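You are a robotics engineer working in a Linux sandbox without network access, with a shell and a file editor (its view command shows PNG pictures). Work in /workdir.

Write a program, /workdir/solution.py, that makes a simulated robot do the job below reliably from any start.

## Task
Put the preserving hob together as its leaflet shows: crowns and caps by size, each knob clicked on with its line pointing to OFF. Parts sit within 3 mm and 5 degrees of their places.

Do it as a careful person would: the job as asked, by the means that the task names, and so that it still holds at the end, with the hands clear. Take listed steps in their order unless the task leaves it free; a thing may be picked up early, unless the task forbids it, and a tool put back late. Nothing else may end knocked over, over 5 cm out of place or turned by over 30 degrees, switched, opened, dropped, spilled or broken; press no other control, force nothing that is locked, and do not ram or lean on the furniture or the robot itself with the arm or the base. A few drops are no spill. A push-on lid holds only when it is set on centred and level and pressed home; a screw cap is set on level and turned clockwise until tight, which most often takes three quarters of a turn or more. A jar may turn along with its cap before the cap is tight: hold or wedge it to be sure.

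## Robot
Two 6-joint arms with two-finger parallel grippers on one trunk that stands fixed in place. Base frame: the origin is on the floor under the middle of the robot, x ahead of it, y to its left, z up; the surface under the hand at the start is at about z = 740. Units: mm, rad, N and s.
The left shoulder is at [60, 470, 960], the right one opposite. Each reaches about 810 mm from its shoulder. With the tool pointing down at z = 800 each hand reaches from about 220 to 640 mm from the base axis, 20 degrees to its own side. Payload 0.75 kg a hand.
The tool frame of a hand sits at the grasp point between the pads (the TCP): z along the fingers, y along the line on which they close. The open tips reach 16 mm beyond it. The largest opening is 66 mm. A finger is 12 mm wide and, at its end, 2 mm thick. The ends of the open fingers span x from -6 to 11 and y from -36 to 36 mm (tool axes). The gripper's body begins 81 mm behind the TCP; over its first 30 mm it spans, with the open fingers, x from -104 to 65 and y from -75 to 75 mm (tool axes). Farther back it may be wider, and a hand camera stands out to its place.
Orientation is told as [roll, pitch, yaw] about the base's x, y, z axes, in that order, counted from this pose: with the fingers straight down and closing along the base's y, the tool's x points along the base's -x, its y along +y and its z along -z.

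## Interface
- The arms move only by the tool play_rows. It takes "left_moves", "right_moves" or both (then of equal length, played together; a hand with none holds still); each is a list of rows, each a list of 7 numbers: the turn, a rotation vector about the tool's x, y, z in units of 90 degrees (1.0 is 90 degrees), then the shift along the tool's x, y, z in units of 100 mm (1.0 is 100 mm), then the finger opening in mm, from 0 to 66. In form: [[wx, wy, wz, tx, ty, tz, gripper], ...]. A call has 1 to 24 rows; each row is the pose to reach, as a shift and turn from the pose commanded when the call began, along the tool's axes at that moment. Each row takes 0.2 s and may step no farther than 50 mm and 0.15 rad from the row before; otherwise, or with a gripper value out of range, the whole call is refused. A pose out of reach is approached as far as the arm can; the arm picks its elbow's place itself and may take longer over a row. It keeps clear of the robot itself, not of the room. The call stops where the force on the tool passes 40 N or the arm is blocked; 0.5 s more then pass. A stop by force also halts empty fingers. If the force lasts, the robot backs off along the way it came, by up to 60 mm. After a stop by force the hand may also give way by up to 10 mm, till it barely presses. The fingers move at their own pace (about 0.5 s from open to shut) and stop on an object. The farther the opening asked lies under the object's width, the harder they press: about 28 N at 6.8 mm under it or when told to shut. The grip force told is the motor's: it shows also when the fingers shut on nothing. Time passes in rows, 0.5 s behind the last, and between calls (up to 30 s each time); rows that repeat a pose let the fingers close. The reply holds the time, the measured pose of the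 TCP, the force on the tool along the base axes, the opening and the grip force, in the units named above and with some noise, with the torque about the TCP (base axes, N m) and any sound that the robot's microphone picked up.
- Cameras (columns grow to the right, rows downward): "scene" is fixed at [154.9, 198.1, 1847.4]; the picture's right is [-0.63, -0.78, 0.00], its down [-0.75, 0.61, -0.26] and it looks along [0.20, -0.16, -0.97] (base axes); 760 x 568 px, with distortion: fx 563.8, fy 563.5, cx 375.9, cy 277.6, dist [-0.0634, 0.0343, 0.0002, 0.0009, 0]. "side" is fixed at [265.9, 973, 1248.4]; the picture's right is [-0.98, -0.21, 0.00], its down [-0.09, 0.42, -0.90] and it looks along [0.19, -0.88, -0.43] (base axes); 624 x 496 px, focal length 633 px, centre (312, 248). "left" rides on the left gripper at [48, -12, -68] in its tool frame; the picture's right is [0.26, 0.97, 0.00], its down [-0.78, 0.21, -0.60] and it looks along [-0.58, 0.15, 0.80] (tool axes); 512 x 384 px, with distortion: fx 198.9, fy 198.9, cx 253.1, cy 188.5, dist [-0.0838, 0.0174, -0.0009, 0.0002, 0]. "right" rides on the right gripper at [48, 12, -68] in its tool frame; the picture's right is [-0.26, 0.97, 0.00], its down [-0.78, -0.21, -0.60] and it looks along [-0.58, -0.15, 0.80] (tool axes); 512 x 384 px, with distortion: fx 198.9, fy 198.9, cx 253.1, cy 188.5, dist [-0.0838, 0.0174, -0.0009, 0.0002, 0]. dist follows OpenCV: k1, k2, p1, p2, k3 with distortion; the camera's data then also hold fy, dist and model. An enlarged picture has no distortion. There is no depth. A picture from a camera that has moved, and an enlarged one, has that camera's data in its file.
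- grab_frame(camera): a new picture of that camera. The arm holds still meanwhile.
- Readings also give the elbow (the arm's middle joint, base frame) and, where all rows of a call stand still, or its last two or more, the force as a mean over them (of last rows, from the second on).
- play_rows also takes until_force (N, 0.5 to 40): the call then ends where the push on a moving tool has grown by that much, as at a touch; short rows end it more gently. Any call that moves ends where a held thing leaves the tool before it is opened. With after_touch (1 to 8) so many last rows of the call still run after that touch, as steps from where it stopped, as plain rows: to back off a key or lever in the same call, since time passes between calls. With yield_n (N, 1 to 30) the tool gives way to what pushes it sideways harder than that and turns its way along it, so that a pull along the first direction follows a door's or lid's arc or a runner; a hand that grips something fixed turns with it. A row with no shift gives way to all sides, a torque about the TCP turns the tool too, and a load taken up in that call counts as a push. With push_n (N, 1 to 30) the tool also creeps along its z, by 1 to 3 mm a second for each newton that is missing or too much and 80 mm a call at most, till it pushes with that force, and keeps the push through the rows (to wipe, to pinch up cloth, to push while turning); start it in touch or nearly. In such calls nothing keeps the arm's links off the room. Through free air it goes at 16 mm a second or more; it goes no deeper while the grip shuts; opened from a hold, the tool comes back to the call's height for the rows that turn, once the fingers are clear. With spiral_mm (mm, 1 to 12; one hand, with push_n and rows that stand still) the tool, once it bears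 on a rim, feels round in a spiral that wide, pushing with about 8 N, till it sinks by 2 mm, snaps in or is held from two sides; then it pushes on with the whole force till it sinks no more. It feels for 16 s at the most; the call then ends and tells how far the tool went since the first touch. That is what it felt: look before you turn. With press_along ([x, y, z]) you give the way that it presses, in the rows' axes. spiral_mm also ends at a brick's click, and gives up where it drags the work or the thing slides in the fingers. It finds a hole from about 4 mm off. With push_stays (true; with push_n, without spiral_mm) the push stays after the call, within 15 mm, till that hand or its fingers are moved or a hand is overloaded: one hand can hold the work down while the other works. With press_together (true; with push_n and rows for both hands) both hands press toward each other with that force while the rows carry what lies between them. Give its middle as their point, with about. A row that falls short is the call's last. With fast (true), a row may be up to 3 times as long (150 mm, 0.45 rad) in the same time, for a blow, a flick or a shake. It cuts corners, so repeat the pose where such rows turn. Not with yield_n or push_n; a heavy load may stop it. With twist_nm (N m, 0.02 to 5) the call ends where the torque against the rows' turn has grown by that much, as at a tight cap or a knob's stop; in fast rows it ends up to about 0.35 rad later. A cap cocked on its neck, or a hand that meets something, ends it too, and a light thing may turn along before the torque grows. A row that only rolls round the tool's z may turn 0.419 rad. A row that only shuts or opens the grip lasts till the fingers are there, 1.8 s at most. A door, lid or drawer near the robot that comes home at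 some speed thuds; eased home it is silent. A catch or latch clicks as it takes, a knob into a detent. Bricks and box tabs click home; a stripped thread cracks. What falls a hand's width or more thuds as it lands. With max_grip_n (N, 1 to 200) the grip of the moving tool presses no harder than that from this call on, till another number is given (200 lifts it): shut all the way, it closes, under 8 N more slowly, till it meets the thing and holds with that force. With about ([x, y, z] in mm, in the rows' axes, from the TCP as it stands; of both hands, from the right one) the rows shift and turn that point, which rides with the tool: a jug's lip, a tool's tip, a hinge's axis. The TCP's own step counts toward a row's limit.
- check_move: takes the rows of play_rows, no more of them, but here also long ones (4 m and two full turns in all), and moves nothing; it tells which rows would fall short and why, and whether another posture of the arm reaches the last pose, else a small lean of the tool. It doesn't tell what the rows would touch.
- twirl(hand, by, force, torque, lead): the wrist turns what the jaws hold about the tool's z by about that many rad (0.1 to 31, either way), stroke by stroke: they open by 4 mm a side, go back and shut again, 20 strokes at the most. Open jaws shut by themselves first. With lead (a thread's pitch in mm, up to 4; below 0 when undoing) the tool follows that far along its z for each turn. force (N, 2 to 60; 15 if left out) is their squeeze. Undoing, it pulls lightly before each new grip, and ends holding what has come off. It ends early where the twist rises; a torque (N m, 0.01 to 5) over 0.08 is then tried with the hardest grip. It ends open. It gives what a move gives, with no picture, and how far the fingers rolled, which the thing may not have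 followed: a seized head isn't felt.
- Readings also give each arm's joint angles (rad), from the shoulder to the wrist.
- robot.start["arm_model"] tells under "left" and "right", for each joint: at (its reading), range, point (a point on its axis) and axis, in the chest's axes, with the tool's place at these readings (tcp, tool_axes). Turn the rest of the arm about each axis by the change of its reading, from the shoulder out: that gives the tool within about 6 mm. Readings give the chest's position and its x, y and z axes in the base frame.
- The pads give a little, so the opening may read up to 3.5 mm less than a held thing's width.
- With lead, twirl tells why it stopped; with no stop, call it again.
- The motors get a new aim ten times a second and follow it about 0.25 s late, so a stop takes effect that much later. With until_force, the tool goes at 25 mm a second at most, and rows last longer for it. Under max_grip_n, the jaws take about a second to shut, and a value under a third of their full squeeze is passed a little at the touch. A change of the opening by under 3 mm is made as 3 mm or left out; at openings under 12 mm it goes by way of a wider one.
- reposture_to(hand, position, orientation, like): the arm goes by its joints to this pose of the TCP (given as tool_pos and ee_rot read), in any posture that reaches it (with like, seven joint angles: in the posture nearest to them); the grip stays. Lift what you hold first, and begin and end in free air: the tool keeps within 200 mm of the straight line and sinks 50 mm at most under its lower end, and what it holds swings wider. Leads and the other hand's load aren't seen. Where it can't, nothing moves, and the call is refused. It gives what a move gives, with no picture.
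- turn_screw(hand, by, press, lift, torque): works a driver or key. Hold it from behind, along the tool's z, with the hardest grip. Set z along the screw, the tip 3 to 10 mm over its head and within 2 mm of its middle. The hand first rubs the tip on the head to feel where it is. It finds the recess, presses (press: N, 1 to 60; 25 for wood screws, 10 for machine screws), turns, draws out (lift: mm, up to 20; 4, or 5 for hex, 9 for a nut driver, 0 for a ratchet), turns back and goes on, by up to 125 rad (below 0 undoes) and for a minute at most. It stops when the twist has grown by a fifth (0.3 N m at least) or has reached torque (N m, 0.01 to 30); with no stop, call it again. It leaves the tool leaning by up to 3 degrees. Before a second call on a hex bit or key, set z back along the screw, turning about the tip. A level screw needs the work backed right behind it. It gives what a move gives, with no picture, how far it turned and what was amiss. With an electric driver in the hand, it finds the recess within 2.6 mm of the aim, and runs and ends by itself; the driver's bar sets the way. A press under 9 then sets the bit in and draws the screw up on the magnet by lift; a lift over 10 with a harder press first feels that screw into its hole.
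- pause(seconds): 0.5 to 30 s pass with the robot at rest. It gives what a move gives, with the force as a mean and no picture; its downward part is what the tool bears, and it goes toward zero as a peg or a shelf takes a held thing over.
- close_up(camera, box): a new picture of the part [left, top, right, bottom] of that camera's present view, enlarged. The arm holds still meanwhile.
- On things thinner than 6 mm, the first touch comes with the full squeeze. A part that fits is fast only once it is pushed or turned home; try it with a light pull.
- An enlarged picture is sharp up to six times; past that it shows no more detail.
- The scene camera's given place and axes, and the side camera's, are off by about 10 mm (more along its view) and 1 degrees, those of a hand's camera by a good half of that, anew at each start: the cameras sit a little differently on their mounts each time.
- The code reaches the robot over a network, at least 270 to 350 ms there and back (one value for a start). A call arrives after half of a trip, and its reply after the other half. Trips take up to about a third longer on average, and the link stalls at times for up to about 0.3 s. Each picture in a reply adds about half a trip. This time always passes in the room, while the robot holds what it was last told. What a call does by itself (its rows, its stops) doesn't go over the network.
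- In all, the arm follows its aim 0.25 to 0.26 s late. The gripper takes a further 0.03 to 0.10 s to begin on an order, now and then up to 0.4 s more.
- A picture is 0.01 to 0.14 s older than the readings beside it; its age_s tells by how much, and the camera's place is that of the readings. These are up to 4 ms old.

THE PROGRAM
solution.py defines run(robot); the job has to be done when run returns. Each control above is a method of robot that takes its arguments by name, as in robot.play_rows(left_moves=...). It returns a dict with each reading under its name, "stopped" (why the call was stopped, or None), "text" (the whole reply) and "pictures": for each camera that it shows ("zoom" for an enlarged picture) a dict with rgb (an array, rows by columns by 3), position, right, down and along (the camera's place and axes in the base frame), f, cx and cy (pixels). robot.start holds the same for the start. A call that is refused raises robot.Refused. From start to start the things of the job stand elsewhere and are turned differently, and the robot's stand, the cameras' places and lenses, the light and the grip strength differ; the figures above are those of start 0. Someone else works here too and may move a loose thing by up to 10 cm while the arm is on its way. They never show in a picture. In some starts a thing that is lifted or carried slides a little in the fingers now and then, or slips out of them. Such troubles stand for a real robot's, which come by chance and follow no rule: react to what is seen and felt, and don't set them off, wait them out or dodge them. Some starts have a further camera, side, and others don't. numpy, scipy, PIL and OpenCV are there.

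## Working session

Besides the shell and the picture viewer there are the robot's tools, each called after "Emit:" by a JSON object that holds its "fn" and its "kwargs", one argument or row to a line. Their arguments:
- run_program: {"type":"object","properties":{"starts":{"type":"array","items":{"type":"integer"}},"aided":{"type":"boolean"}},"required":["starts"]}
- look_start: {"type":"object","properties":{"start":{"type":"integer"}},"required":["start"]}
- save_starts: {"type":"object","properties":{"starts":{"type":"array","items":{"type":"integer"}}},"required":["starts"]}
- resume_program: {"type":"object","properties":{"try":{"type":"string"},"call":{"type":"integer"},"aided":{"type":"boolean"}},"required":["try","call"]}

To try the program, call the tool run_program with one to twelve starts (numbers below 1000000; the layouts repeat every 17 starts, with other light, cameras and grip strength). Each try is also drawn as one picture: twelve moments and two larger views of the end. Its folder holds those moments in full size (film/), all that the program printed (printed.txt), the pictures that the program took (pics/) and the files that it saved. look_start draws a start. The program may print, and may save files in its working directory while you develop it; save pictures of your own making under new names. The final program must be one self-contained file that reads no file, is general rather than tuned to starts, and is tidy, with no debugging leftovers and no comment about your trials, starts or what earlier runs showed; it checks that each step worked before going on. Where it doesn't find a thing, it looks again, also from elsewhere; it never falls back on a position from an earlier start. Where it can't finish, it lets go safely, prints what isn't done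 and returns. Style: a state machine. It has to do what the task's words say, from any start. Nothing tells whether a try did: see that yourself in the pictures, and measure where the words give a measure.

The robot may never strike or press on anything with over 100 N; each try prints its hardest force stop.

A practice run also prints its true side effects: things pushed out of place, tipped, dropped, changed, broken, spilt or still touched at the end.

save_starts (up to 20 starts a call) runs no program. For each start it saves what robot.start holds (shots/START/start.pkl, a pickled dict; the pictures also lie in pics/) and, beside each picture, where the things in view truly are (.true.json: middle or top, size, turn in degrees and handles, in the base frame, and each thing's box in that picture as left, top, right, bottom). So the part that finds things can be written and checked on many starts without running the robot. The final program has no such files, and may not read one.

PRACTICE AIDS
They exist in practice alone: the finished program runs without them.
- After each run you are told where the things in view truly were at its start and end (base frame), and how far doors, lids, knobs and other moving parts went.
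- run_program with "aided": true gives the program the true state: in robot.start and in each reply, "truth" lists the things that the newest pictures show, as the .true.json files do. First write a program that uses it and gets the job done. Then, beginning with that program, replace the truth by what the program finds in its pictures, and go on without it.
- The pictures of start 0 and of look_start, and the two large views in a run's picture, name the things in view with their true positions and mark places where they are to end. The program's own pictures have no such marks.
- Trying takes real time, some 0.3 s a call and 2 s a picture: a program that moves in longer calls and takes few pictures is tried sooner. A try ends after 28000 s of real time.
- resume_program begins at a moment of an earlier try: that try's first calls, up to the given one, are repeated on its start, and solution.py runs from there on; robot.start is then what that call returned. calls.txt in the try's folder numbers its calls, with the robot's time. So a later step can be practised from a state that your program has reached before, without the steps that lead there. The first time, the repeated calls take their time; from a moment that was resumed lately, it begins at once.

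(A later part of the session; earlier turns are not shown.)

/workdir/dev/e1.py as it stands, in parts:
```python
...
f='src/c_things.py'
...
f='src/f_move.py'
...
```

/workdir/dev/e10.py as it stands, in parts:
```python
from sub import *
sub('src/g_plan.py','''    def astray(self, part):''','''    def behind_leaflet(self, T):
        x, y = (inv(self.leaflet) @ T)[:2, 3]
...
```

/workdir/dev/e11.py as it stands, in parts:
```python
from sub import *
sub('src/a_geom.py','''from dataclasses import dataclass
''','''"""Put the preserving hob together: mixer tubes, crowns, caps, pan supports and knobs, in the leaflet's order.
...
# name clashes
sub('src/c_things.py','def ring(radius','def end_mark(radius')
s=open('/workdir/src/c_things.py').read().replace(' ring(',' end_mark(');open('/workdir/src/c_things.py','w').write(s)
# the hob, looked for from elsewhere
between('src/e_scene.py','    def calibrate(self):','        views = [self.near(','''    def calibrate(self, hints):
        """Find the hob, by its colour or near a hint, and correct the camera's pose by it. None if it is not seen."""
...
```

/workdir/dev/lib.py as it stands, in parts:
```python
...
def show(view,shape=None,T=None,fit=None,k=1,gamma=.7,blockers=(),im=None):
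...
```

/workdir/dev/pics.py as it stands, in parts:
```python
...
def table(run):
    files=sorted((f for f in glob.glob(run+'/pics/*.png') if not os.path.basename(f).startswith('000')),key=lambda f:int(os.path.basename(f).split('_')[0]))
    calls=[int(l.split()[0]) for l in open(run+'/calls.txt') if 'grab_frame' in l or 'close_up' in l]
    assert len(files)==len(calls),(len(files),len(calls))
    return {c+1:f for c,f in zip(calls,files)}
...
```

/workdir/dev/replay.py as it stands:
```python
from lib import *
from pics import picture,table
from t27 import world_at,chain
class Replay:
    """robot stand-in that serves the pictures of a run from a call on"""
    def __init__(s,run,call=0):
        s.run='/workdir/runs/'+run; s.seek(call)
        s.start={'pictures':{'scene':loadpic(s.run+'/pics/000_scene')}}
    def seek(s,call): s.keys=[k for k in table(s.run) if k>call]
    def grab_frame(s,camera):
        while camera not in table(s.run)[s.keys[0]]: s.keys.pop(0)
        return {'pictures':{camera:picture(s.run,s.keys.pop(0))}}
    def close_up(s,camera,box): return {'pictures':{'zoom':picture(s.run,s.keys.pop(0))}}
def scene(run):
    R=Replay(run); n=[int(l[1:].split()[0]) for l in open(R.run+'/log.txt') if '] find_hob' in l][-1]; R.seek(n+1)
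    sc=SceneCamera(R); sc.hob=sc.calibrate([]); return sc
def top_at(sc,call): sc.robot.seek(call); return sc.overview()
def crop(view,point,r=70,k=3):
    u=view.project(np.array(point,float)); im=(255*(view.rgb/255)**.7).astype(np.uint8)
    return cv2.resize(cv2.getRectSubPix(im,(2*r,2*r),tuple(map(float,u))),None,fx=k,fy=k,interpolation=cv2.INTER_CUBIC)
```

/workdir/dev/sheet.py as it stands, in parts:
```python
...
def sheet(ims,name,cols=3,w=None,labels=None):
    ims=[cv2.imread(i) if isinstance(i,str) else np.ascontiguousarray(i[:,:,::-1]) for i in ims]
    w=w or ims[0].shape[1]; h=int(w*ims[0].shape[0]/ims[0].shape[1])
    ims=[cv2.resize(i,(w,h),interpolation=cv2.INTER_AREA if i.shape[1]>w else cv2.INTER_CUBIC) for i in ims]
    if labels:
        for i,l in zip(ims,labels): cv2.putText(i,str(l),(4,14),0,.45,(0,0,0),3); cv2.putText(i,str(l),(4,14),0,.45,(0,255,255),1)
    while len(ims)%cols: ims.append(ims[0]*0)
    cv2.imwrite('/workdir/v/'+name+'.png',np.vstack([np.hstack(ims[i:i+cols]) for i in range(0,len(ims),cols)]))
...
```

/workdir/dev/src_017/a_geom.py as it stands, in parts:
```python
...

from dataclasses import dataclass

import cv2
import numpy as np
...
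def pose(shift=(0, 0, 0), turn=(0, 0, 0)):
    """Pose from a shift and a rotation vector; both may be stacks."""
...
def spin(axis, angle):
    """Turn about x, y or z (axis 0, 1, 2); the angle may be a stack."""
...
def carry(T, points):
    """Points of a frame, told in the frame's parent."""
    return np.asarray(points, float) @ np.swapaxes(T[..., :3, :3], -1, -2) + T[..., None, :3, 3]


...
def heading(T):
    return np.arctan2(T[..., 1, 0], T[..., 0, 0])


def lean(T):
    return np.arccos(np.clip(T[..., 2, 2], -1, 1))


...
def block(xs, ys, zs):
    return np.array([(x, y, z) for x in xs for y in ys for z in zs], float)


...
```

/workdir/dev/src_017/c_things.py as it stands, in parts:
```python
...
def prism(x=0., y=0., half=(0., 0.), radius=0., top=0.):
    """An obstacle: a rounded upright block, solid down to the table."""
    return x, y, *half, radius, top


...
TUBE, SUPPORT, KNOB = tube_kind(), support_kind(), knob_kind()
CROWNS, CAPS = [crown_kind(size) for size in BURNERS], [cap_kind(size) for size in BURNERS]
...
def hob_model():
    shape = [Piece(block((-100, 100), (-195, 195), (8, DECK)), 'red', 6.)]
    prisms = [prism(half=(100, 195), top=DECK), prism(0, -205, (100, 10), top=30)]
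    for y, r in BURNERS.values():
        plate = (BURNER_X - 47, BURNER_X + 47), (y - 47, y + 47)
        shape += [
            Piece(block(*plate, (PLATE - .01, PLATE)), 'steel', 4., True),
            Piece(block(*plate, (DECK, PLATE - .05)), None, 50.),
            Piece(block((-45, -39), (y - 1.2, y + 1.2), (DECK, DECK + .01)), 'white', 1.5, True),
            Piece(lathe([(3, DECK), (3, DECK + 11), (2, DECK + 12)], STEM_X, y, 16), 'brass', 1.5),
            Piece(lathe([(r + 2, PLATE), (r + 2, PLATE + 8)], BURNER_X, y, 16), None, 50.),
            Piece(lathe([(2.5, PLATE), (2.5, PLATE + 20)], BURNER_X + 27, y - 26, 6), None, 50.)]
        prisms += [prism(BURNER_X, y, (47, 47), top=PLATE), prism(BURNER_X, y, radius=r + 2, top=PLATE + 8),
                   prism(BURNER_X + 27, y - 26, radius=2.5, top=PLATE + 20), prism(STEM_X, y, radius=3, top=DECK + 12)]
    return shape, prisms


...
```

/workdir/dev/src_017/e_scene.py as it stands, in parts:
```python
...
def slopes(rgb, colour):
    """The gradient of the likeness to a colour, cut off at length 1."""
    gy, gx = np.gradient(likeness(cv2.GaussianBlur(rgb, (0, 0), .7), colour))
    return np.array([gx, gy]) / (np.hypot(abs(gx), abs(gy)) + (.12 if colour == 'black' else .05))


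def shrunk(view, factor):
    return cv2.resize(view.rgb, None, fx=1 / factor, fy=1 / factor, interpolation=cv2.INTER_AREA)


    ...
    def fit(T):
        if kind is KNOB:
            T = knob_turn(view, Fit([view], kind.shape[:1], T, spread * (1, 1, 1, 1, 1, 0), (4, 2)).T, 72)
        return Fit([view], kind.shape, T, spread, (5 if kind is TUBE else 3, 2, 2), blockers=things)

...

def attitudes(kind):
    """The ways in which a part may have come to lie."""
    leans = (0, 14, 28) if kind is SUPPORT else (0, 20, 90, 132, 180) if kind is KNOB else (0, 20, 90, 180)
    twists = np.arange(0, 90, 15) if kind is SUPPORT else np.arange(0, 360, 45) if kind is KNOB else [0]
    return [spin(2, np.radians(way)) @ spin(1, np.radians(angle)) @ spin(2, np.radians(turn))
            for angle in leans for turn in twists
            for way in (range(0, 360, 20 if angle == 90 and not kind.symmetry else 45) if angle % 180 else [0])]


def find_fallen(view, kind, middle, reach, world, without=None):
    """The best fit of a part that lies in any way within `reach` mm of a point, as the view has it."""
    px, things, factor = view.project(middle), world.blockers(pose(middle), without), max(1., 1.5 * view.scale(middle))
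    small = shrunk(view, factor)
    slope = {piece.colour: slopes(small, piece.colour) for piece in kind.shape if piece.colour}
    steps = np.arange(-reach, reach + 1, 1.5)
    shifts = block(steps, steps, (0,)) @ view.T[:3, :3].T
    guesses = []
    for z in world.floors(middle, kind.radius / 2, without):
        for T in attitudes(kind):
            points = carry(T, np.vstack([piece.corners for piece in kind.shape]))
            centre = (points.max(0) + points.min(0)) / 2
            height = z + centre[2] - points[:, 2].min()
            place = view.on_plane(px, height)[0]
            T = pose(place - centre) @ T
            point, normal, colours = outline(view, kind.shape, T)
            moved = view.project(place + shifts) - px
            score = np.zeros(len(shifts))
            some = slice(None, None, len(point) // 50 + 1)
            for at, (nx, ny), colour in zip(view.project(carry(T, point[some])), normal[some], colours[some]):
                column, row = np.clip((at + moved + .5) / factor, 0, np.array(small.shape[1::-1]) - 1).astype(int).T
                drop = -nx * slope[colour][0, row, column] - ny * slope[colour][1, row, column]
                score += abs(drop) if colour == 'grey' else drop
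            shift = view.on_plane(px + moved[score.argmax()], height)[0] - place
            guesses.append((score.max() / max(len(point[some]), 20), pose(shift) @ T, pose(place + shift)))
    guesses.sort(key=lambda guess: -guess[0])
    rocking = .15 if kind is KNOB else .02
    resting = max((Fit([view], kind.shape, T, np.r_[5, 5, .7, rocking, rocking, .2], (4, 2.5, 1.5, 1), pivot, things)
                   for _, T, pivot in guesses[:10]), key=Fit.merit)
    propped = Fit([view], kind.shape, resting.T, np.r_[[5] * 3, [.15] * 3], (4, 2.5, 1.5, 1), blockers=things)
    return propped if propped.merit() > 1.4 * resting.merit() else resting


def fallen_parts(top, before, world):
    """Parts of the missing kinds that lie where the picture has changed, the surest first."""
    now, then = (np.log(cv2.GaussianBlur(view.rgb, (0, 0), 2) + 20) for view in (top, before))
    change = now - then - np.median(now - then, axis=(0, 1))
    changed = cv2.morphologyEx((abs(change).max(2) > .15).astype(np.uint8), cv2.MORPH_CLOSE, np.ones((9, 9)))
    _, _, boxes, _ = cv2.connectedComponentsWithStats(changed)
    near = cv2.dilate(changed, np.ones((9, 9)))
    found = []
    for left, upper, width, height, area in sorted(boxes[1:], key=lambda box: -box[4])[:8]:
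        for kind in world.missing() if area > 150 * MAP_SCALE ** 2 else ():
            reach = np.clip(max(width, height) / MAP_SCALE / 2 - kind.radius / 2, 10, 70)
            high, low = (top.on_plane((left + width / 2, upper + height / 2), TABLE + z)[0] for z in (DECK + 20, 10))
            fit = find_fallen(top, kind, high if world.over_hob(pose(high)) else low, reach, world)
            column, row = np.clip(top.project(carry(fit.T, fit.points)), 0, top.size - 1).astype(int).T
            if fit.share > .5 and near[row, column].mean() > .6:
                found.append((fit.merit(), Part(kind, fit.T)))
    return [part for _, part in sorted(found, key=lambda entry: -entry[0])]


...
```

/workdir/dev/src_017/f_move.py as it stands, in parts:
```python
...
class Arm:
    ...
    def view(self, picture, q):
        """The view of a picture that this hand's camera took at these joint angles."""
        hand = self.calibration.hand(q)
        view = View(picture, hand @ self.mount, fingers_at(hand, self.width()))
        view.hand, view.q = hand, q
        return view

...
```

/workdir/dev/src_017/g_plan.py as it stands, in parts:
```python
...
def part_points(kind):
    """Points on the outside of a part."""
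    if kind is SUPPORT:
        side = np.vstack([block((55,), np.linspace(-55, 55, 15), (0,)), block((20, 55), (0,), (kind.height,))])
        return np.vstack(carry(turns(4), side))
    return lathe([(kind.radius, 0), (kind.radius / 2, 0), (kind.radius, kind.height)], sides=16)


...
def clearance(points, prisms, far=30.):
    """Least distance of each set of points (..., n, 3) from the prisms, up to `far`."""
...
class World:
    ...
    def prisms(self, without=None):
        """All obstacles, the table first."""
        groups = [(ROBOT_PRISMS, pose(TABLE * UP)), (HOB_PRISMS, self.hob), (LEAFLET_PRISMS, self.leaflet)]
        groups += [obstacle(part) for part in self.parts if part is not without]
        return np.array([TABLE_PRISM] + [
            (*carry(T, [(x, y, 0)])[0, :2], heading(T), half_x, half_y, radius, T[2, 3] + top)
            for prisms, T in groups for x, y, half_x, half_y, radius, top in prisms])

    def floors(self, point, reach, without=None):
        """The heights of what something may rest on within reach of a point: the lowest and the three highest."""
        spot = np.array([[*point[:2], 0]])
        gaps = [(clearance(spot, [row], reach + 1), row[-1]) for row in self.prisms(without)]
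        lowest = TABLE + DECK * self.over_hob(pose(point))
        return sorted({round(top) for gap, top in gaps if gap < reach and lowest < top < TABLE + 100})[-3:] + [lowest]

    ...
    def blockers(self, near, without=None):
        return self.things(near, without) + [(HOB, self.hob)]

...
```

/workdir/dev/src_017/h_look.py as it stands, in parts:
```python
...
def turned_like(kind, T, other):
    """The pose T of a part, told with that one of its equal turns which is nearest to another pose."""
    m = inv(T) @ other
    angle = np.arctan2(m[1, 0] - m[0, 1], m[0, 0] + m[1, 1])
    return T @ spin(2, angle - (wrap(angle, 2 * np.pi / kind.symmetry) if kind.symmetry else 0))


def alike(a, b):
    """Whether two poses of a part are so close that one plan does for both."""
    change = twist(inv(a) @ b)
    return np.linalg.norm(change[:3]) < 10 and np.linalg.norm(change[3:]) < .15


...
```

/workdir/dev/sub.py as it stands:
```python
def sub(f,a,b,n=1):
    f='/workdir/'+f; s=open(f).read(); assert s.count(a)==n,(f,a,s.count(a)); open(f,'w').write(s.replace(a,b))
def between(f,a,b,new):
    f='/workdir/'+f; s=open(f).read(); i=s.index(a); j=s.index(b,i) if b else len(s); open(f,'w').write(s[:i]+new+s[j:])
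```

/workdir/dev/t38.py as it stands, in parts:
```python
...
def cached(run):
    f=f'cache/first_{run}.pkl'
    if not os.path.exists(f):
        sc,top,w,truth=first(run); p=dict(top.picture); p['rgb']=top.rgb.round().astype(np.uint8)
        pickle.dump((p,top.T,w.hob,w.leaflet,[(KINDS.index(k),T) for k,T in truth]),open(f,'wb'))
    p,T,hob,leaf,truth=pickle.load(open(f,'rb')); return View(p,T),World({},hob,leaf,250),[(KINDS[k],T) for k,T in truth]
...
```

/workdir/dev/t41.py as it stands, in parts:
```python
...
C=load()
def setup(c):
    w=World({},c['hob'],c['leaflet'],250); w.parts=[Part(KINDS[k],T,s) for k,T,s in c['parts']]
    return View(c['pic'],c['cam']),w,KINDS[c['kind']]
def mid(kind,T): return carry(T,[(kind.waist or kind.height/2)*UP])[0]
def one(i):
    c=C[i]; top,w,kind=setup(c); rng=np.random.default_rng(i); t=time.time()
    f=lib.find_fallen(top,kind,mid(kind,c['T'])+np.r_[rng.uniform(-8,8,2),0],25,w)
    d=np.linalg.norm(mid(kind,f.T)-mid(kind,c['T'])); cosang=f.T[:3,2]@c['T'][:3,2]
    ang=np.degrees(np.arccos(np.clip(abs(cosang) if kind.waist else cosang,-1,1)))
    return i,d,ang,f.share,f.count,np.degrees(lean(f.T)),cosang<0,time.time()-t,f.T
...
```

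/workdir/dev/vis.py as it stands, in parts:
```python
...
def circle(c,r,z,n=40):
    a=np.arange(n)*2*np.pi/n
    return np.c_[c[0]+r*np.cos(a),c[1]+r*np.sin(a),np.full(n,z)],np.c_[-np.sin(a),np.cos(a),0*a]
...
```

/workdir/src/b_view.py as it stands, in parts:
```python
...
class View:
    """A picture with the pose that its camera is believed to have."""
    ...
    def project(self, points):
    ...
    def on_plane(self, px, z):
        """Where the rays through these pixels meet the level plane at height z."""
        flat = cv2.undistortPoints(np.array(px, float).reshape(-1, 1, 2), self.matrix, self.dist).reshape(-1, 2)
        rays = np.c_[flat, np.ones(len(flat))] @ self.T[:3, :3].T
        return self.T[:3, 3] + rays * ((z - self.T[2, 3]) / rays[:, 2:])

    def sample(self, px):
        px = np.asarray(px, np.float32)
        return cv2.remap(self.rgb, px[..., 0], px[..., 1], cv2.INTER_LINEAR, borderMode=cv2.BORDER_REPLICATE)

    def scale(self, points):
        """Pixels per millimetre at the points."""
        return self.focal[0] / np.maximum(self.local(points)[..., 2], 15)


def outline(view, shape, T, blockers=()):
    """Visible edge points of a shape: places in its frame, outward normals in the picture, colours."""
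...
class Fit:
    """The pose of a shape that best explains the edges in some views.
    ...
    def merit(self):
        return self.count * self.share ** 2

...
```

View /workdir/v/a.png

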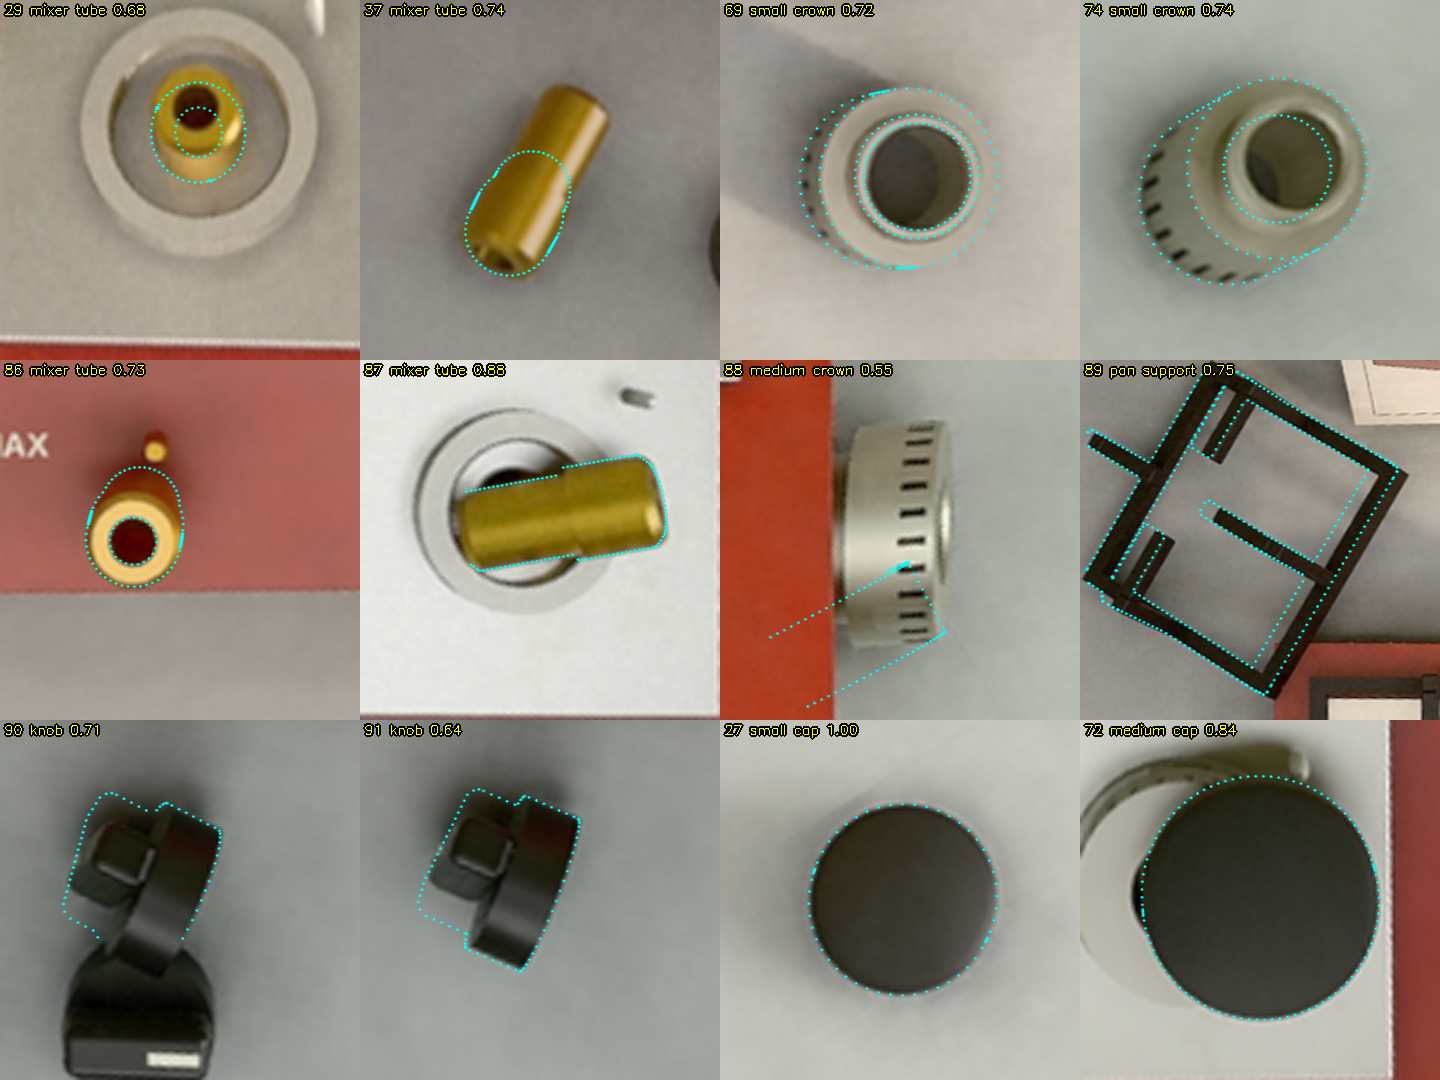

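```bash
cd /workdir/dev; cat > t43.py <<'EOF'
from t41 import *
os.environ['N']='200'
exec(open('x3.py').read(),lib.__dict__)
ims=[];lab=[]
for i in map(int,sys.argv[1:]):
    c=C[i]; top,w,kind=setup(c); one(i); F=lib.FITS
    order=sorted(range(len(F)),key=lambda j:-F[j].merit())
    print(i,[(j,round(F[j].merit()),round(F[j].share,2),round(np.degrees(lean(F[j].T))),round(F[j].T[2,3])) for j in order[:10]])
    r=110 if kind is SUPPORT else 60; u=top.project(mid(kind,c['T'])); k=360/(2*r)
    pic=dict(rgb=cv2.resize(cv2.getRectSubPix(top.rgb,(2*r,2*r),tuple(map(float,u))),(360,360),interpolation=cv2.INTER_CUBIC).clip(0,255),f=top.focal[0]*k,cx=(top.centre[0]-u[0]+r)*k,cy=(top.centre[1]-u[1]+r)*k)
    v=View(pic,top.T)
    got=[]
    for j in order:
        if all(not alike(turned_like(kind,F[j].T,g),g) for g in got):
            got.append(F[j].T); f=F[j]; f.matches=[(v,*m[1:]) for m in f.matches]
            ims.append(show(v,fit=f)); lab.append(f"{i} rank{j} m{f.merit():.0f} {f.share:.2f}")
            if len(got)==4: break
sheet(ims,'a',4,360,lab)
EOF
python3 t43.py 37 88 91 89
```

```text
37 [(2, 41, 0.74, 180, 783), (6, 38, 0.61, 90, 750), (1, 36, 0.6, 90, 750), (5, 36, 0.6, 90, 750), (0, 30, 0.6, 90, 751), (3, 29, 0.59, 90, 750), (10, 14, 0.43, 90, 750), (13, 10, 0.41, 20, 743), (14, 9, 0.4, 90, 751), (11, 8, 0.38, 90, 750)]
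88 [(90, 14, 0.47, 90, 795), (80, 13, 0.4, 91, 795), (13, 13, 0.55, 90, 765), (21, 13, 0.47, 90, 765), (33, 12, 0.52, 90, 765), (37, 11, 0.47, 90, 765), (22, 11, 0.48, 20, 746), (52, 11, 0.47, 90, 765), (10, 11, 0.36, 90, 795), (6, 10, 0.51, 90, 765)]
91 [(179, 24, 0.66, 92, 758), (10, 21, 0.64, 90, 758), (21, 21, 0.64, 90, 758), (0, 20, 0.63, 88, 758), (1, 20, 0.63, 88, 758), (11, 15, 0.59, 89, 758), (12, 15, 0.59, 89, 758), (33, 15, 0.59, 89, 758), (34, 15, 0.59, 90, 758), (6, 15, 0.59, 89, 758)]
89 [(0, 183, 0.75, 27, 766), (4, 46, 0.48, 13, 757), (1, 43, 0.47, 14, 753), (16, 39, 0.44, 26, 775), (6, 19, 0.36, 28, 766), (10, 18, 0.34, 29, 776), (3, 16, 0.33, 28, 773), (2, 14, 0.32, 0, 740), (11, 13, 0.31, 30, 776), (8, 10, 0.29, 27, 773)]
```

View /workdir/v/a.png

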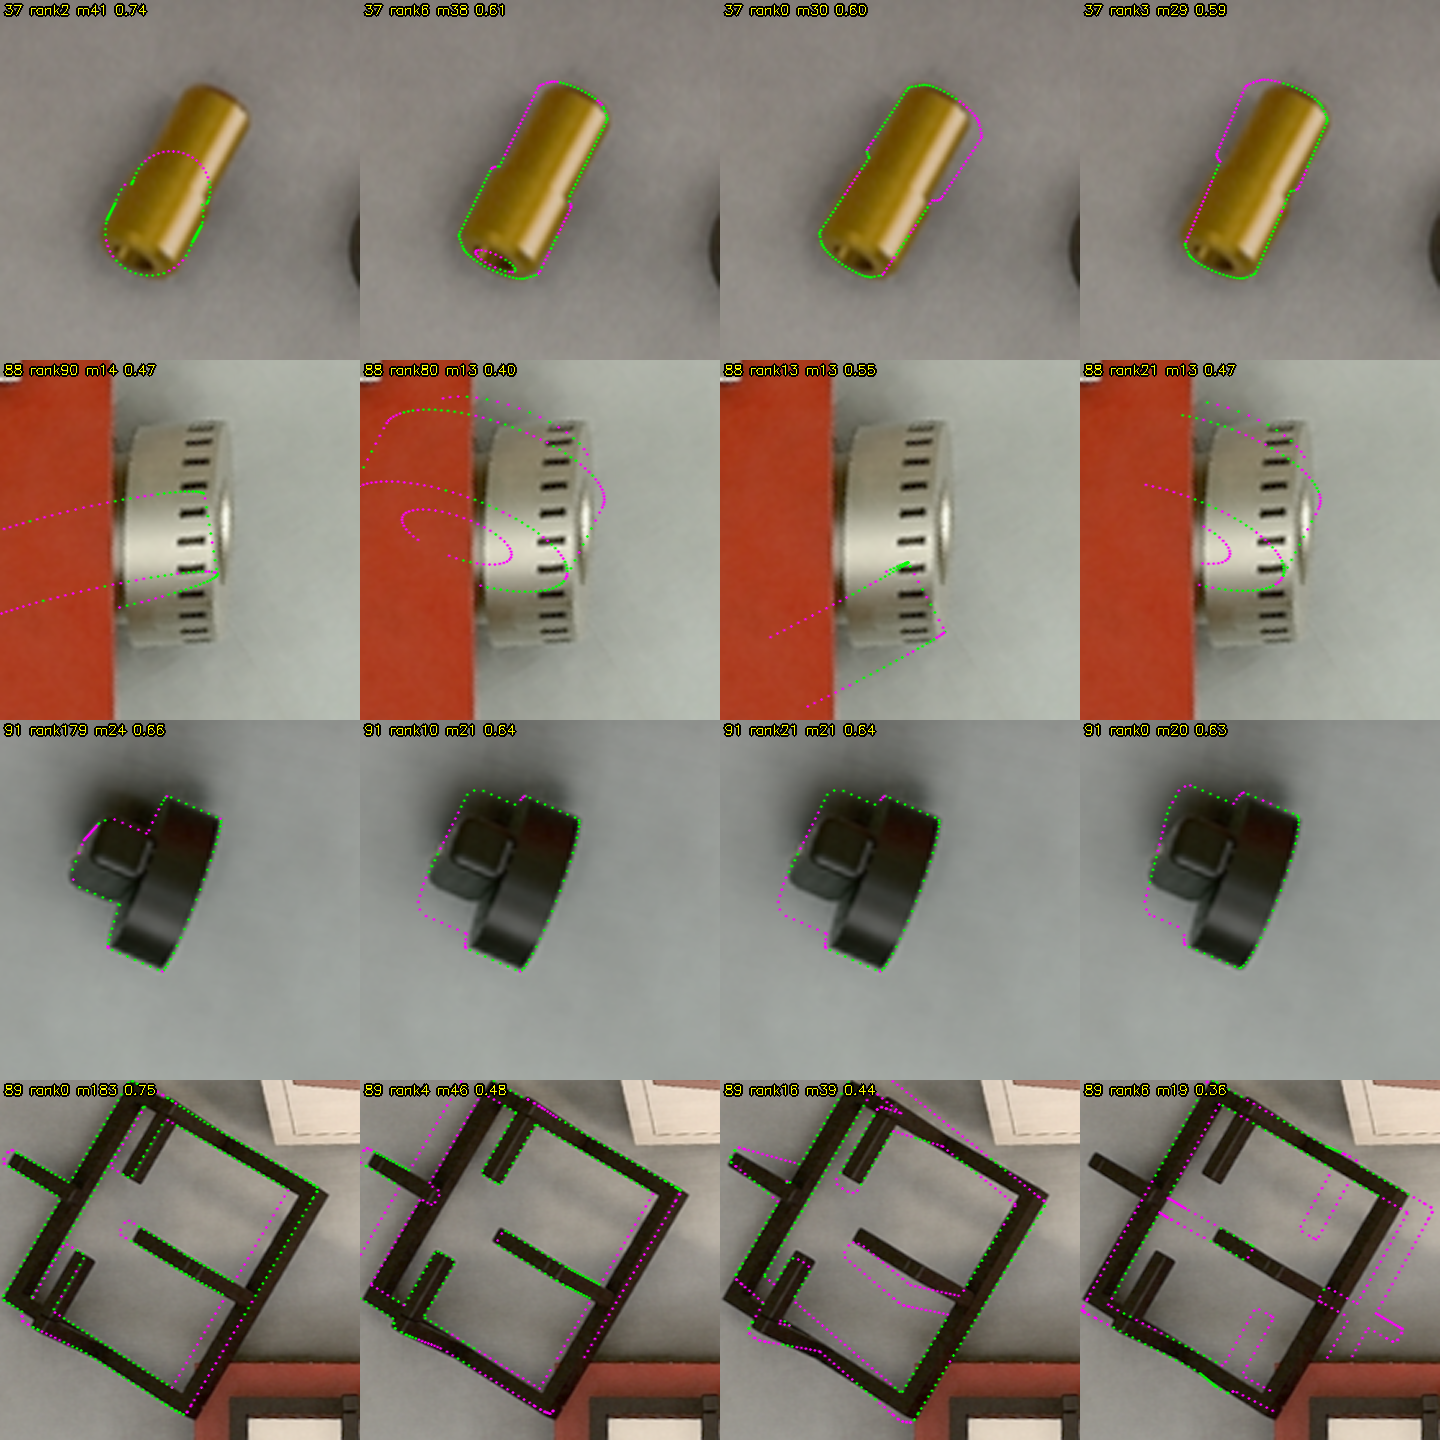

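```bash
cd /workdir/dev; cat > t44.py <<'EOF'
from t41 import *
c=C[88]; top,w,kind=setup(c); print(c['hob'][:3,3],np.degrees(heading(c['hob'])))
ims=[];lab=[]
r=60; u=top.project(mid(kind,c['T'])); k=360/(2*r)
pic=dict(rgb=cv2.resize(cv2.getRectSubPix(top.rgb,(2*r,2*r),tuple(map(float,u))),(360,360),interpolation=cv2.INTER_CUBIC).clip(0,255),f=top.focal[0]*k,cx=(top.centre[0]-u[0]+r)*k,cy=(top.centre[1]-u[1]+r)*k)
v=View(pic,top.T)
for kind in CROWNS:
    F=[Fit([top],kind.shape,pose((475+dx,-146+dy,740+kind.radius),(np.pi/2,0,0)),np.r_[5,5,.7,.02,.02,.2],(4,2.5,1.5,1),pose((475,-158,765)),w.blockers(c['T'])) for dx in(-6,-3,0,3,6) for dy in(-6,-3,0,3,6)]
    f=max(F,key=Fit.merit); print(kind.name,f.share,f.count,f.T[:3,3])
    f.matches=[(v,*m[1:]) for m in f.matches]; ims.append(show(v,fit=f)); lab.append(kind.name)
    ims.append(show(v,kind.shape,f.T)); lab.append('')
sheet(ims,'a',4,360,lab)
EOF
python3 t44.py; grep -n "HARNESS" ../runs/017_start47/log.txt | head
```

```text
[521.97  57.35 740.  ] 0.5365845749782305
large crown 0.3023255813953488 65 [ 474.67 -151.74  769.  ]
small crown 0.45901639344262296 28 [ 469.01 -140.45  760.99]
medium crown 0.3333333333333333 70 [ 477.58 -152.7   765.  ]
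202:    HARNESS drop crown 0.46 [ 537.5 -146.9  831.1]
```

View /workdir/v/a.png

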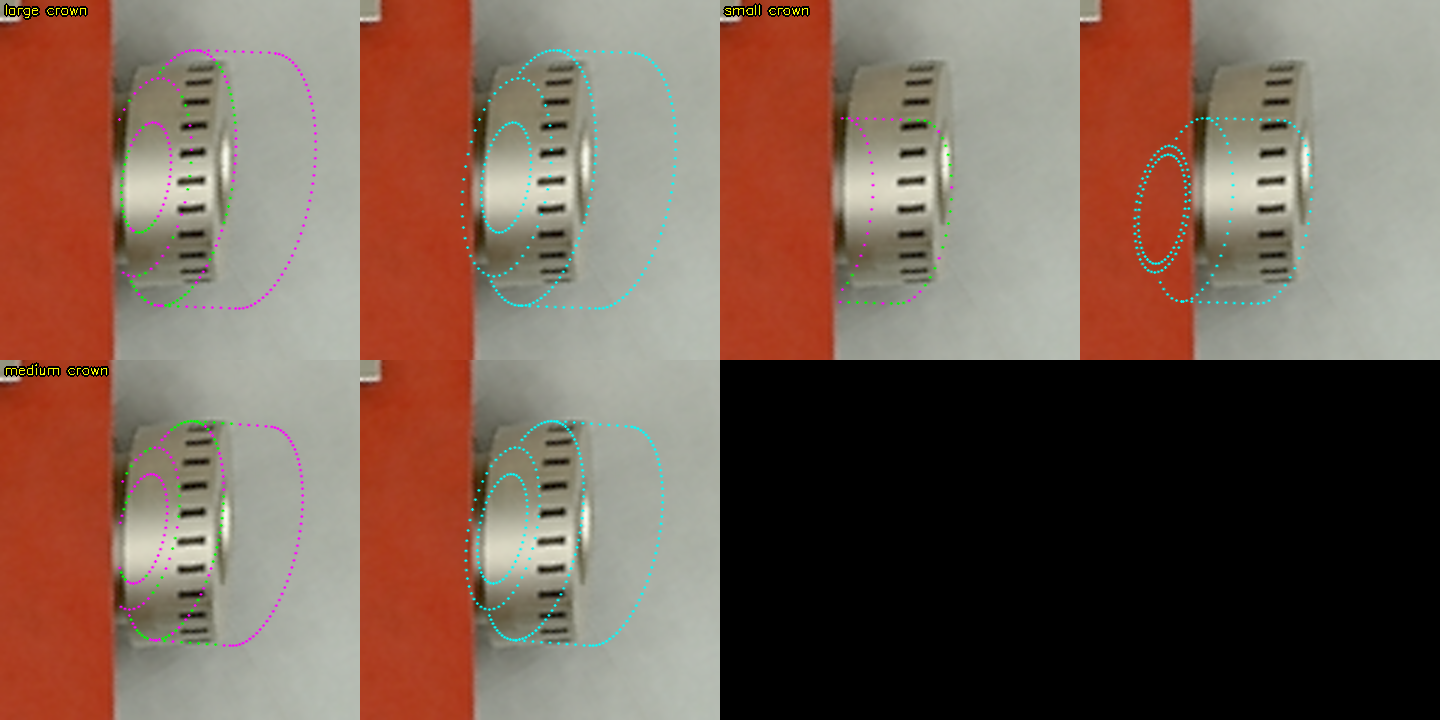

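```bash
cd /workdir/dev; cat > t45.py <<'EOF'
from t38 import *
ims=[];lab=[]
for run in ['015_start20','015_start21','015_start22','015_start23','015_start24','015_start25','015_start26','015_start27']:
    top,w,_=cached(run)
    g=carry(w.hob,block(np.arange(130,-130,-.75),np.arange(-150,-330,-.75),(20,))).reshape(347,240,3)
    im=(255*(top.sample(top.project(g))/255)**.7).astype(np.uint8)
    im=cv2.copyMakeBorder(im,0,0,0,107,cv2.BORDER_CONSTANT); ims.append(im); lab.append(run)
sheet(ims,'a',4,347,lab)
EOF
python3 t45.py
```

```text
(no output)
```

View /workdir/v/a.png

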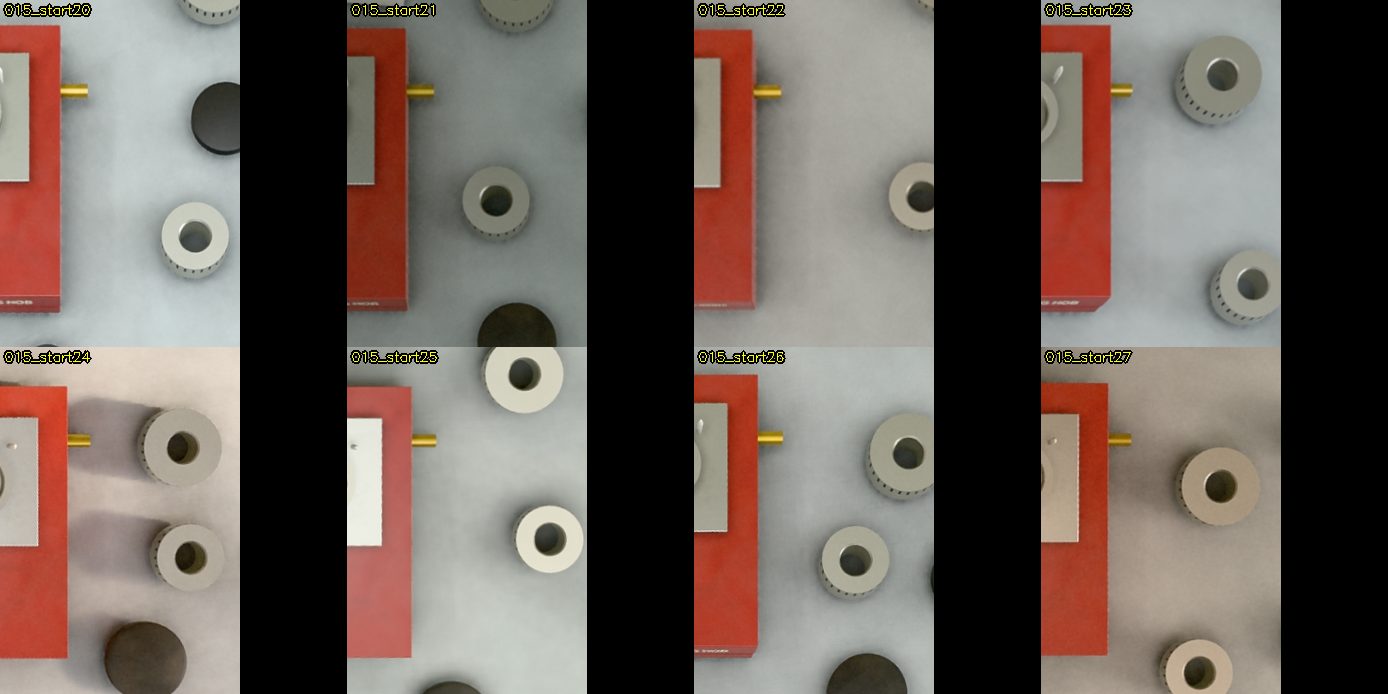

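```bash
cd /workdir/dev; python3 - <<'EOF'
from sub import *
sub('src/c_things.py',"prism(0, -205, (100, 10), top=30)]","prism(60, -205, (7, 11), top=31)]     # the body, the gas inlet")
between('src/e_scene.py','def attitudes(kind):','def fallen_parts(','''def attitudes(kind):
    """The ways in which a part may have come to lie, flat or propped up."""
    leans, twists, step = (0, 20, 45, 68, 90, 112, 135, 160, 180), [0], 12
    if kind is SUPPORT:
        leans, twists, step = (0, 12, 24, 36), range(0, 90, 10), 20
    if kind is KNOB:
        leans, twists, step = (0, 20, 90, 132, 180), range(0, 360, 20), 20
    return [spin(2, np.radians(way)) @ spin(1, np.radians(angle)) @ spin(2, np.radians(turn))
            for angle in leans for turn in twists
            for way in (range(0, 360, 40 if angle in (12, 20, 160) else step) if angle % 180 else [0])]


def propped(kind, T):
    """Whether a part could not lie like this by itself."""
    return all(abs(np.degrees(lean(T)) - rest) > 8 for rest in (0, 90, 180, 132)[:3 + (kind is KNOB)])


def rough_fits(view, kind, middle, reach, floors, things):
    """For each attitude and floor, the score and pose of the best place near a point, and a pivot at its middle."""
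    px, factor = view.project(middle), max(1., 1.5 * view.scale(middle))
    small = shrunk(view, factor)
    unexplained = np.ones(small.shape[:2], np.uint8)
    for shape, T in things:
        for at in view.project(carry(T, outline(view, shape, T)[0])) / factor:
            cv2.circle(unexplained, at.astype(int), 2, 0, -1)
    slope = {piece.colour: slopes(small, piece.colour) * unexplained for piece in kind.shape if piece.colour}
    steps = np.arange(-reach, reach + 1, 1.5)
    shifts = block(steps, steps, (0,)) @ view.T[:3, :3].T
    for z, T in product(floors, attitudes(kind)):
        points = carry(T, np.vstack([piece.corners for piece in kind.shape]))
        centre = (points.max(0) + points.min(0)) / 2
        height = z + centre[2] - points[:, 2].min()
        place = view.on_plane(px, height)[0]
        T = pose(place - centre) @ T
        point, normal, colours = outline(view, kind.shape, T)
        moved = view.project(place + shifts) - px
        score = np.zeros(len(shifts))
        some = slice(None, None, len(point) // 50 + 1)
        for at, (nx, ny), colour in zip(view.project(carry(T, point[some])), normal[some], colours[some]):
            column, row = np.clip((at + moved + .5) / factor, 0, np.array(small.shape[1::-1]) - 1).astype(int).T
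            drop = -nx * slope[colour][0, row, column] - ny * slope[colour][1, row, column]
            score += abs(drop) if colour == 'grey' else drop
        shift = view.on_plane(px + moved[score.argmax()], height)[0] - place
        yield score.max() / max(len(point[some]), 20), pose(shift) @ T, pose(place + shift)


def find_fallen(view, kind, middle, reach, world, without=None):
    """The best fit of a part that lies in any way within `reach` mm of a point, as the view has it."""
    def refined(T, pivot):
        rocking = .15 if kind is KNOB or propped(kind, T) else .02
        return Fit([view], kind.shape, T, np.r_[5, 5, .7, rocking, rocking, .2], (4, 2.5, 1.5, 1.5), pivot, things)

    things, floors = world.blockers(pose(middle), without), world.floors(middle, kind.radius / 2, without)
    guesses = sorted(rough_fits(view, kind, middle, reach, floors, things), key=lambda guess: -guess[0])
    resting = max((refined(T, pivot) for _, T, pivot in guesses[:40]),
                  key=lambda fit: fit.merit() * (.7 if propped(kind, fit.T) else 1))
    free = Fit([view], kind.shape, resting.T, np.r_[[5] * 3, [.15] * 3], (4, 2.5, 1.5, 1.5), blockers=things)
    return free if free.merit() > 1.4 * resting.merit() else resting


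''')
sub('src/a_geom.py',"from dataclasses import dataclass\n","from dataclasses import dataclass\nfrom itertools import product\n")
EOF
python3 t41.py | tail -22
cat > x4.py <<'EOF'
def _merit(self):
    cells = np.vstack([view.project(carry(self.T, point)) // 3 for view, point, *_ in self.matches])
    found, expected = len(np.unique(cells[self.good], axis=0)), len(np.unique(cells, axis=0))
    return found ** 3 / max(expected, 20) ** 2
Fit.merit=_merit
EOF
python3 t41.py x4.py | tail -22
```

```text
4 014_start1 189 mixer tube true lean 88 d 8.6 ang 5 share 0.94 n 154 lean 83 t 0.9
9 014_start2 125 mixer tube true lean 88 d 8.7 ang 5 share 0.91 n 150 lean 84 t 0.8
10 014_start3 69 mixer tube true lean 89 d 8.8 ang 28 share 0.94 n 133 lean 62 t 0.9
11 014_start3 143 mixer tube true lean 89 d 6.8 ang 22 share 0.87 n 125 lean 68 t 0.8
12 014_start3 178 mixer tube true lean 88 d 10.3 ang 5 share 0.93 n 153 lean 82 t 0.8
29 016_start31 262 mixer tube true lean 178 d 20.4 ang 19 share 1.00 n 50 lean 159 t 1.6
30 016_start31 292 mixer tube true lean 84 d 8.5 ang 17 share 0.85 n 118 lean 101 t 0.8
31 016_start31 335 mixer tube true lean 89 d 10.8 ang 18 share 0.80 n 112 lean 106 t 0.8
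35 016_start32 107 mixer tube true lean 88 d 9.6 ang 12 share 0.74 n 106 lean 76 t 0.8
37 016_start33 109 mixer tube true lean 87 d 12.1 ang 42 share 0.98 n 136 lean 129 t 0.8
41 016_start35 99 mixer tube true lean 87 d 8.2 ang 24 share 0.83 n 115 lean 111 t 0.8
44 016_start37 69 mixer tube true lean 88 d 8.1 ang 6 share 0.91 n 131 lean 82 t 0.9
66 017_start44 441 small crown true lean 0 d 3.3 ang 21 share 0.75 n 91 lean 22 t 0.9
74 017_start47 311 small crown true lean 180 d 9.3 ang 0 share 0.74 n 102 lean 0 t 0.8
86 017_start52 144 mixer tube true lean 0 d 10.5 ang 0 share 0.73 n 82 lean 0 t 0.8
87 017_start53 202 mixer tube true lean 78 d 8.7 ang 12 share 0.88 n 99 lean 90 t 1.5
88 017_start47 231 medium crown true lean 90 d 3.6 ang 24 share 0.61 n 99 lean 114 t 0.9
89 017_start45 794 pan support true lean 25 d 21.6 ang 8 share 1.00 n 434 lean 23 t 4.6
90 017_start46 921 knob true lean 90 d 12.3 ang 11 share 0.73 n 43 lean 88 t 2.1
91 017_start46 1112 knob true lean 90 d 12.9 ang 7 share 0.66 n 53 lean 88 t 2.1
bad 20 of 92 flips 7 {'mixer tube': np.float64(0.9), 'large crown': np.float64(1.0), 'small crown': np.float64(0.9), 'medium crown': np.float64(0.9), 'large cap': np.float64(0.8), 'small cap': np.float64(0.8), 'medium cap': np.float64(0.9), 'pan support': np.float64(7.8), 'knob': np.float64(2.1)}
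4 014_start1 189 mixer tube true lean 88 d 8.6 ang 5 share 0.94 n 154 lean 83 t 1.0
9 014_start2 125 mixer tube true lean 88 d 8.7 ang 5 share 0.91 n 150 lean 84 t 1.0
10 014_start3 69 mixer tube true lean 89 d 8.7 ang 27 share 0.93 n 132 lean 62 t 1.0
11 014_start3 143 mixer tube true lean 89 d 6.8 ang 16 share 0.87 n 125 lean 74 t 1.0
12 014_start3 178 mixer tube true lean 88 d 10.3 ang 5 share 0.93 n 153 lean 82 t 0.9
29 016_start31 262 mixer tube true lean 178 d 14.9 ang 16 share 0.69 n 73 lean 18 t 1.7
31 016_start31 335 mixer tube true lean 89 d 10.8 ang 18 share 0.80 n 112 lean 106 t 0.9
35 016_start32 107 mixer tube true lean 88 d 9.6 ang 12 share 0.74 n 106 lean 76 t 0.8
37 016_start33 109 mixer tube true lean 87 d 12.1 ang 42 share 0.98 n 136 lean 129 t 0.8
41 016_start35 99 mixer tube true lean 87 d 8.2 ang 24 share 0.83 n 115 lean 111 t 0.9
44 016_start37 69 mixer tube true lean 88 d 8.1 ang 6 share 0.91 n 131 lean 82 t 1.1
74 017_start47 311 small crown true lean 180 d 9.3 ang 0 share 0.74 n 102 lean 0 t 0.8
86 017_start52 144 mixer tube true lean 0 d 10.5 ang 0 share 0.73 n 82 lean 0 t 0.9
87 017_start53 202 mixer tube true lean 78 d 8.7 ang 12 share 0.88 n 99 lean 90 t 1.6
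88 017_start47 231 medium crown true lean 90 d 3.6 ang 24 share 0.61 n 99 lean 114 t 0.9
89 017_start45 794 pan support true lean 25 d 21.8 ang 8 share 1.00 n 432 lean 23 t 4.6
90 017_start46 921 knob true lean 90 d 12.3 ang 11 share 0.73 n 43 lean 88 t 2.2
91 017_start46 1112 knob true lean 90 d 11.5 ang 6 share 0.65 n 51 lean 94 t 2.2
bad 18 of 92 flips 9 {'mixer tube': np.float64(1.0), 'large crown': np.float64(1.1), 'small crown': np.float64(1.0), 'medium crown': np.float64(1.1), 'large cap': np.float64(0.9), 'small cap': np.float64(0.8), 'medium cap': np.float64(1.0), 'pan support': np.float64(8.1), 'knob': np.float64(2.3)}
```

```bash
cd /workdir/dev; python3 - <<'EOF'
from sub import *
between('src/e_scene.py','def find_fallen(','def fallen_parts(','''def find_fallen(view, kind, middle, reach, world, without=None):
    """The best fit of a part that lies in any way within `reach` mm of a point, as the view has it."""
    def refined(T, pivot):
        rocking = .15 if kind is KNOB or propped(kind, T) else .02
        return Fit([view], kind.shape, T, np.r_[5, 5, .7, rocking, rocking, .2], (4, 2.5, 1.5, 1.5), pivot, things)

    def credit(fit):
        return fit.merit() * (1 if not propped(kind, fit.T) else .7 if world.touches(kind, fit.T, without) else .25)

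    things, floors = world.blockers(pose(middle), without), world.floors(middle, kind.radius / 2, without)
    guesses = sorted(rough_fits(view, kind, middle, reach, floors, things), key=lambda guess: -guess[0])
    best = max((refined(T, pivot) for _, T, pivot in guesses[:40]), key=credit)
    free = Fit([view], kind.shape, best.T, np.r_[[5] * 3, [.15] * 3], (4, 2.5, 1.5, 1.5), blockers=things)
    return free if free.merit() > 1.4 * best.merit() and world.touches(kind, best.T, without) else best


''')
sub('src/g_plan.py','''    def floors(self''','''    def touches(self, kind, T, without=None):
        """Whether a part at this pose is close to anything but the table."""
        return clearance(carry(T, part_points(kind)), self.prisms(without)[1:]) < 8

    def floors(self''')
EOF
python3 t41.py | tail -22;python3 t41.py x4.py | tail -22
```

```text
4 014_start1 189 mixer tube true lean 88 d 8.6 ang 5 share 0.94 n 154 lean 83 t 1.0
9 014_start2 125 mixer tube true lean 88 d 8.7 ang 5 share 0.91 n 150 lean 84 t 1.0
12 014_start3 178 mixer tube true lean 88 d 10.3 ang 5 share 0.93 n 153 lean 82 t 1.0
29 016_start31 262 mixer tube true lean 178 d 20.4 ang 19 share 1.00 n 50 lean 159 t 1.8
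37 016_start33 109 mixer tube true lean 87 d 16.9 ang 87 share 0.74 n 73 lean 180 t 0.9
41 016_start35 99 mixer tube true lean 87 d 8.2 ang 24 share 0.83 n 115 lean 111 t 1.0
44 016_start37 69 mixer tube true lean 88 d 8.1 ang 6 share 0.91 n 131 lean 82 t 1.1
66 017_start44 441 small crown true lean 0 d 3.3 ang 21 share 0.75 n 91 lean 22 t 1.1
74 017_start47 311 small crown true lean 180 d 9.3 ang 0 share 0.74 n 102 lean 0 t 0.9
86 017_start52 144 mixer tube true lean 0 d 10.5 ang 0 share 0.73 n 82 lean 0 t 0.9
87 017_start53 202 mixer tube true lean 78 d 8.7 ang 12 share 0.88 n 99 lean 90 t 1.6
88 017_start47 231 medium crown true lean 90 d 3.6 ang 24 share 0.61 n 99 lean 114 t 0.9
89 017_start45 794 pan support true lean 25 d 21.6 ang 8 share 1.00 n 434 lean 23 t 4.6
90 017_start46 921 knob true lean 90 d 12.3 ang 11 share 0.73 n 43 lean 88 t 2.1
91 017_start46 1112 knob true lean 90 d 12.9 ang 7 share 0.66 n 53 lean 88 t 2.1
bad 15 of 92 flips 8 {'mixer tube': np.float64(1.0), 'large crown': np.float64(1.1), 'small crown': np.float64(1.0), 'medium crown': np.float64(1.1), 'large cap': np.float64(0.9), 'small cap': np.float64(0.8), 'medium cap': np.float64(1.0), 'pan support': np.float64(8.1), 'knob': np.float64(2.2)}
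4 014_start1 189 mixer tube true lean 88 d 8.6 ang 5 share 0.94 n 154 lean 83 t 0.9
9 014_start2 125 mixer tube true lean 88 d 8.7 ang 5 share 0.91 n 150 lean 84 t 0.9
12 014_start3 178 mixer tube true lean 88 d 10.3 ang 5 share 0.93 n 153 lean 82 t 0.9
29 016_start31 262 mixer tube true lean 178 d 14.9 ang 16 share 0.69 n 73 lean 18 t 1.6
44 016_start37 69 mixer tube true lean 88 d 8.1 ang 6 share 0.91 n 131 lean 82 t 1.0
74 017_start47 311 small crown true lean 180 d 9.3 ang 0 share 0.74 n 102 lean 0 t 0.9
86 017_start52 144 mixer tube true lean 0 d 10.5 ang 0 share 0.73 n 82 lean 0 t 0.9
87 017_start53 202 mixer tube true lean 78 d 8.7 ang 12 share 0.88 n 99 lean 90 t 1.7
88 017_start47 231 medium crown true lean 90 d 3.6 ang 24 share 0.61 n 99 lean 114 t 1.0
89 017_start45 794 pan support true lean 25 d 21.8 ang 8 share 1.00 n 432 lean 23 t 4.8
90 017_start46 921 knob true lean 90 d 12.3 ang 11 share 0.73 n 43 lean 88 t 2.3
91 017_start46 1112 knob true lean 90 d 11.5 ang 6 share 0.65 n 51 lean 94 t 2.3
bad 12 of 92 flips 9 {'mixer tube': np.float64(0.9), 'large crown': np.float64(1.1), 'small crown': np.float64(0.9), 'medium crown': np.float64(1.0), 'large cap': np.float64(0.9), 'small cap': np.float64(0.8), 'medium cap': np.float64(1.0), 'pan support': np.float64(8.4), 'knob': np.float64(2.1)}
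```

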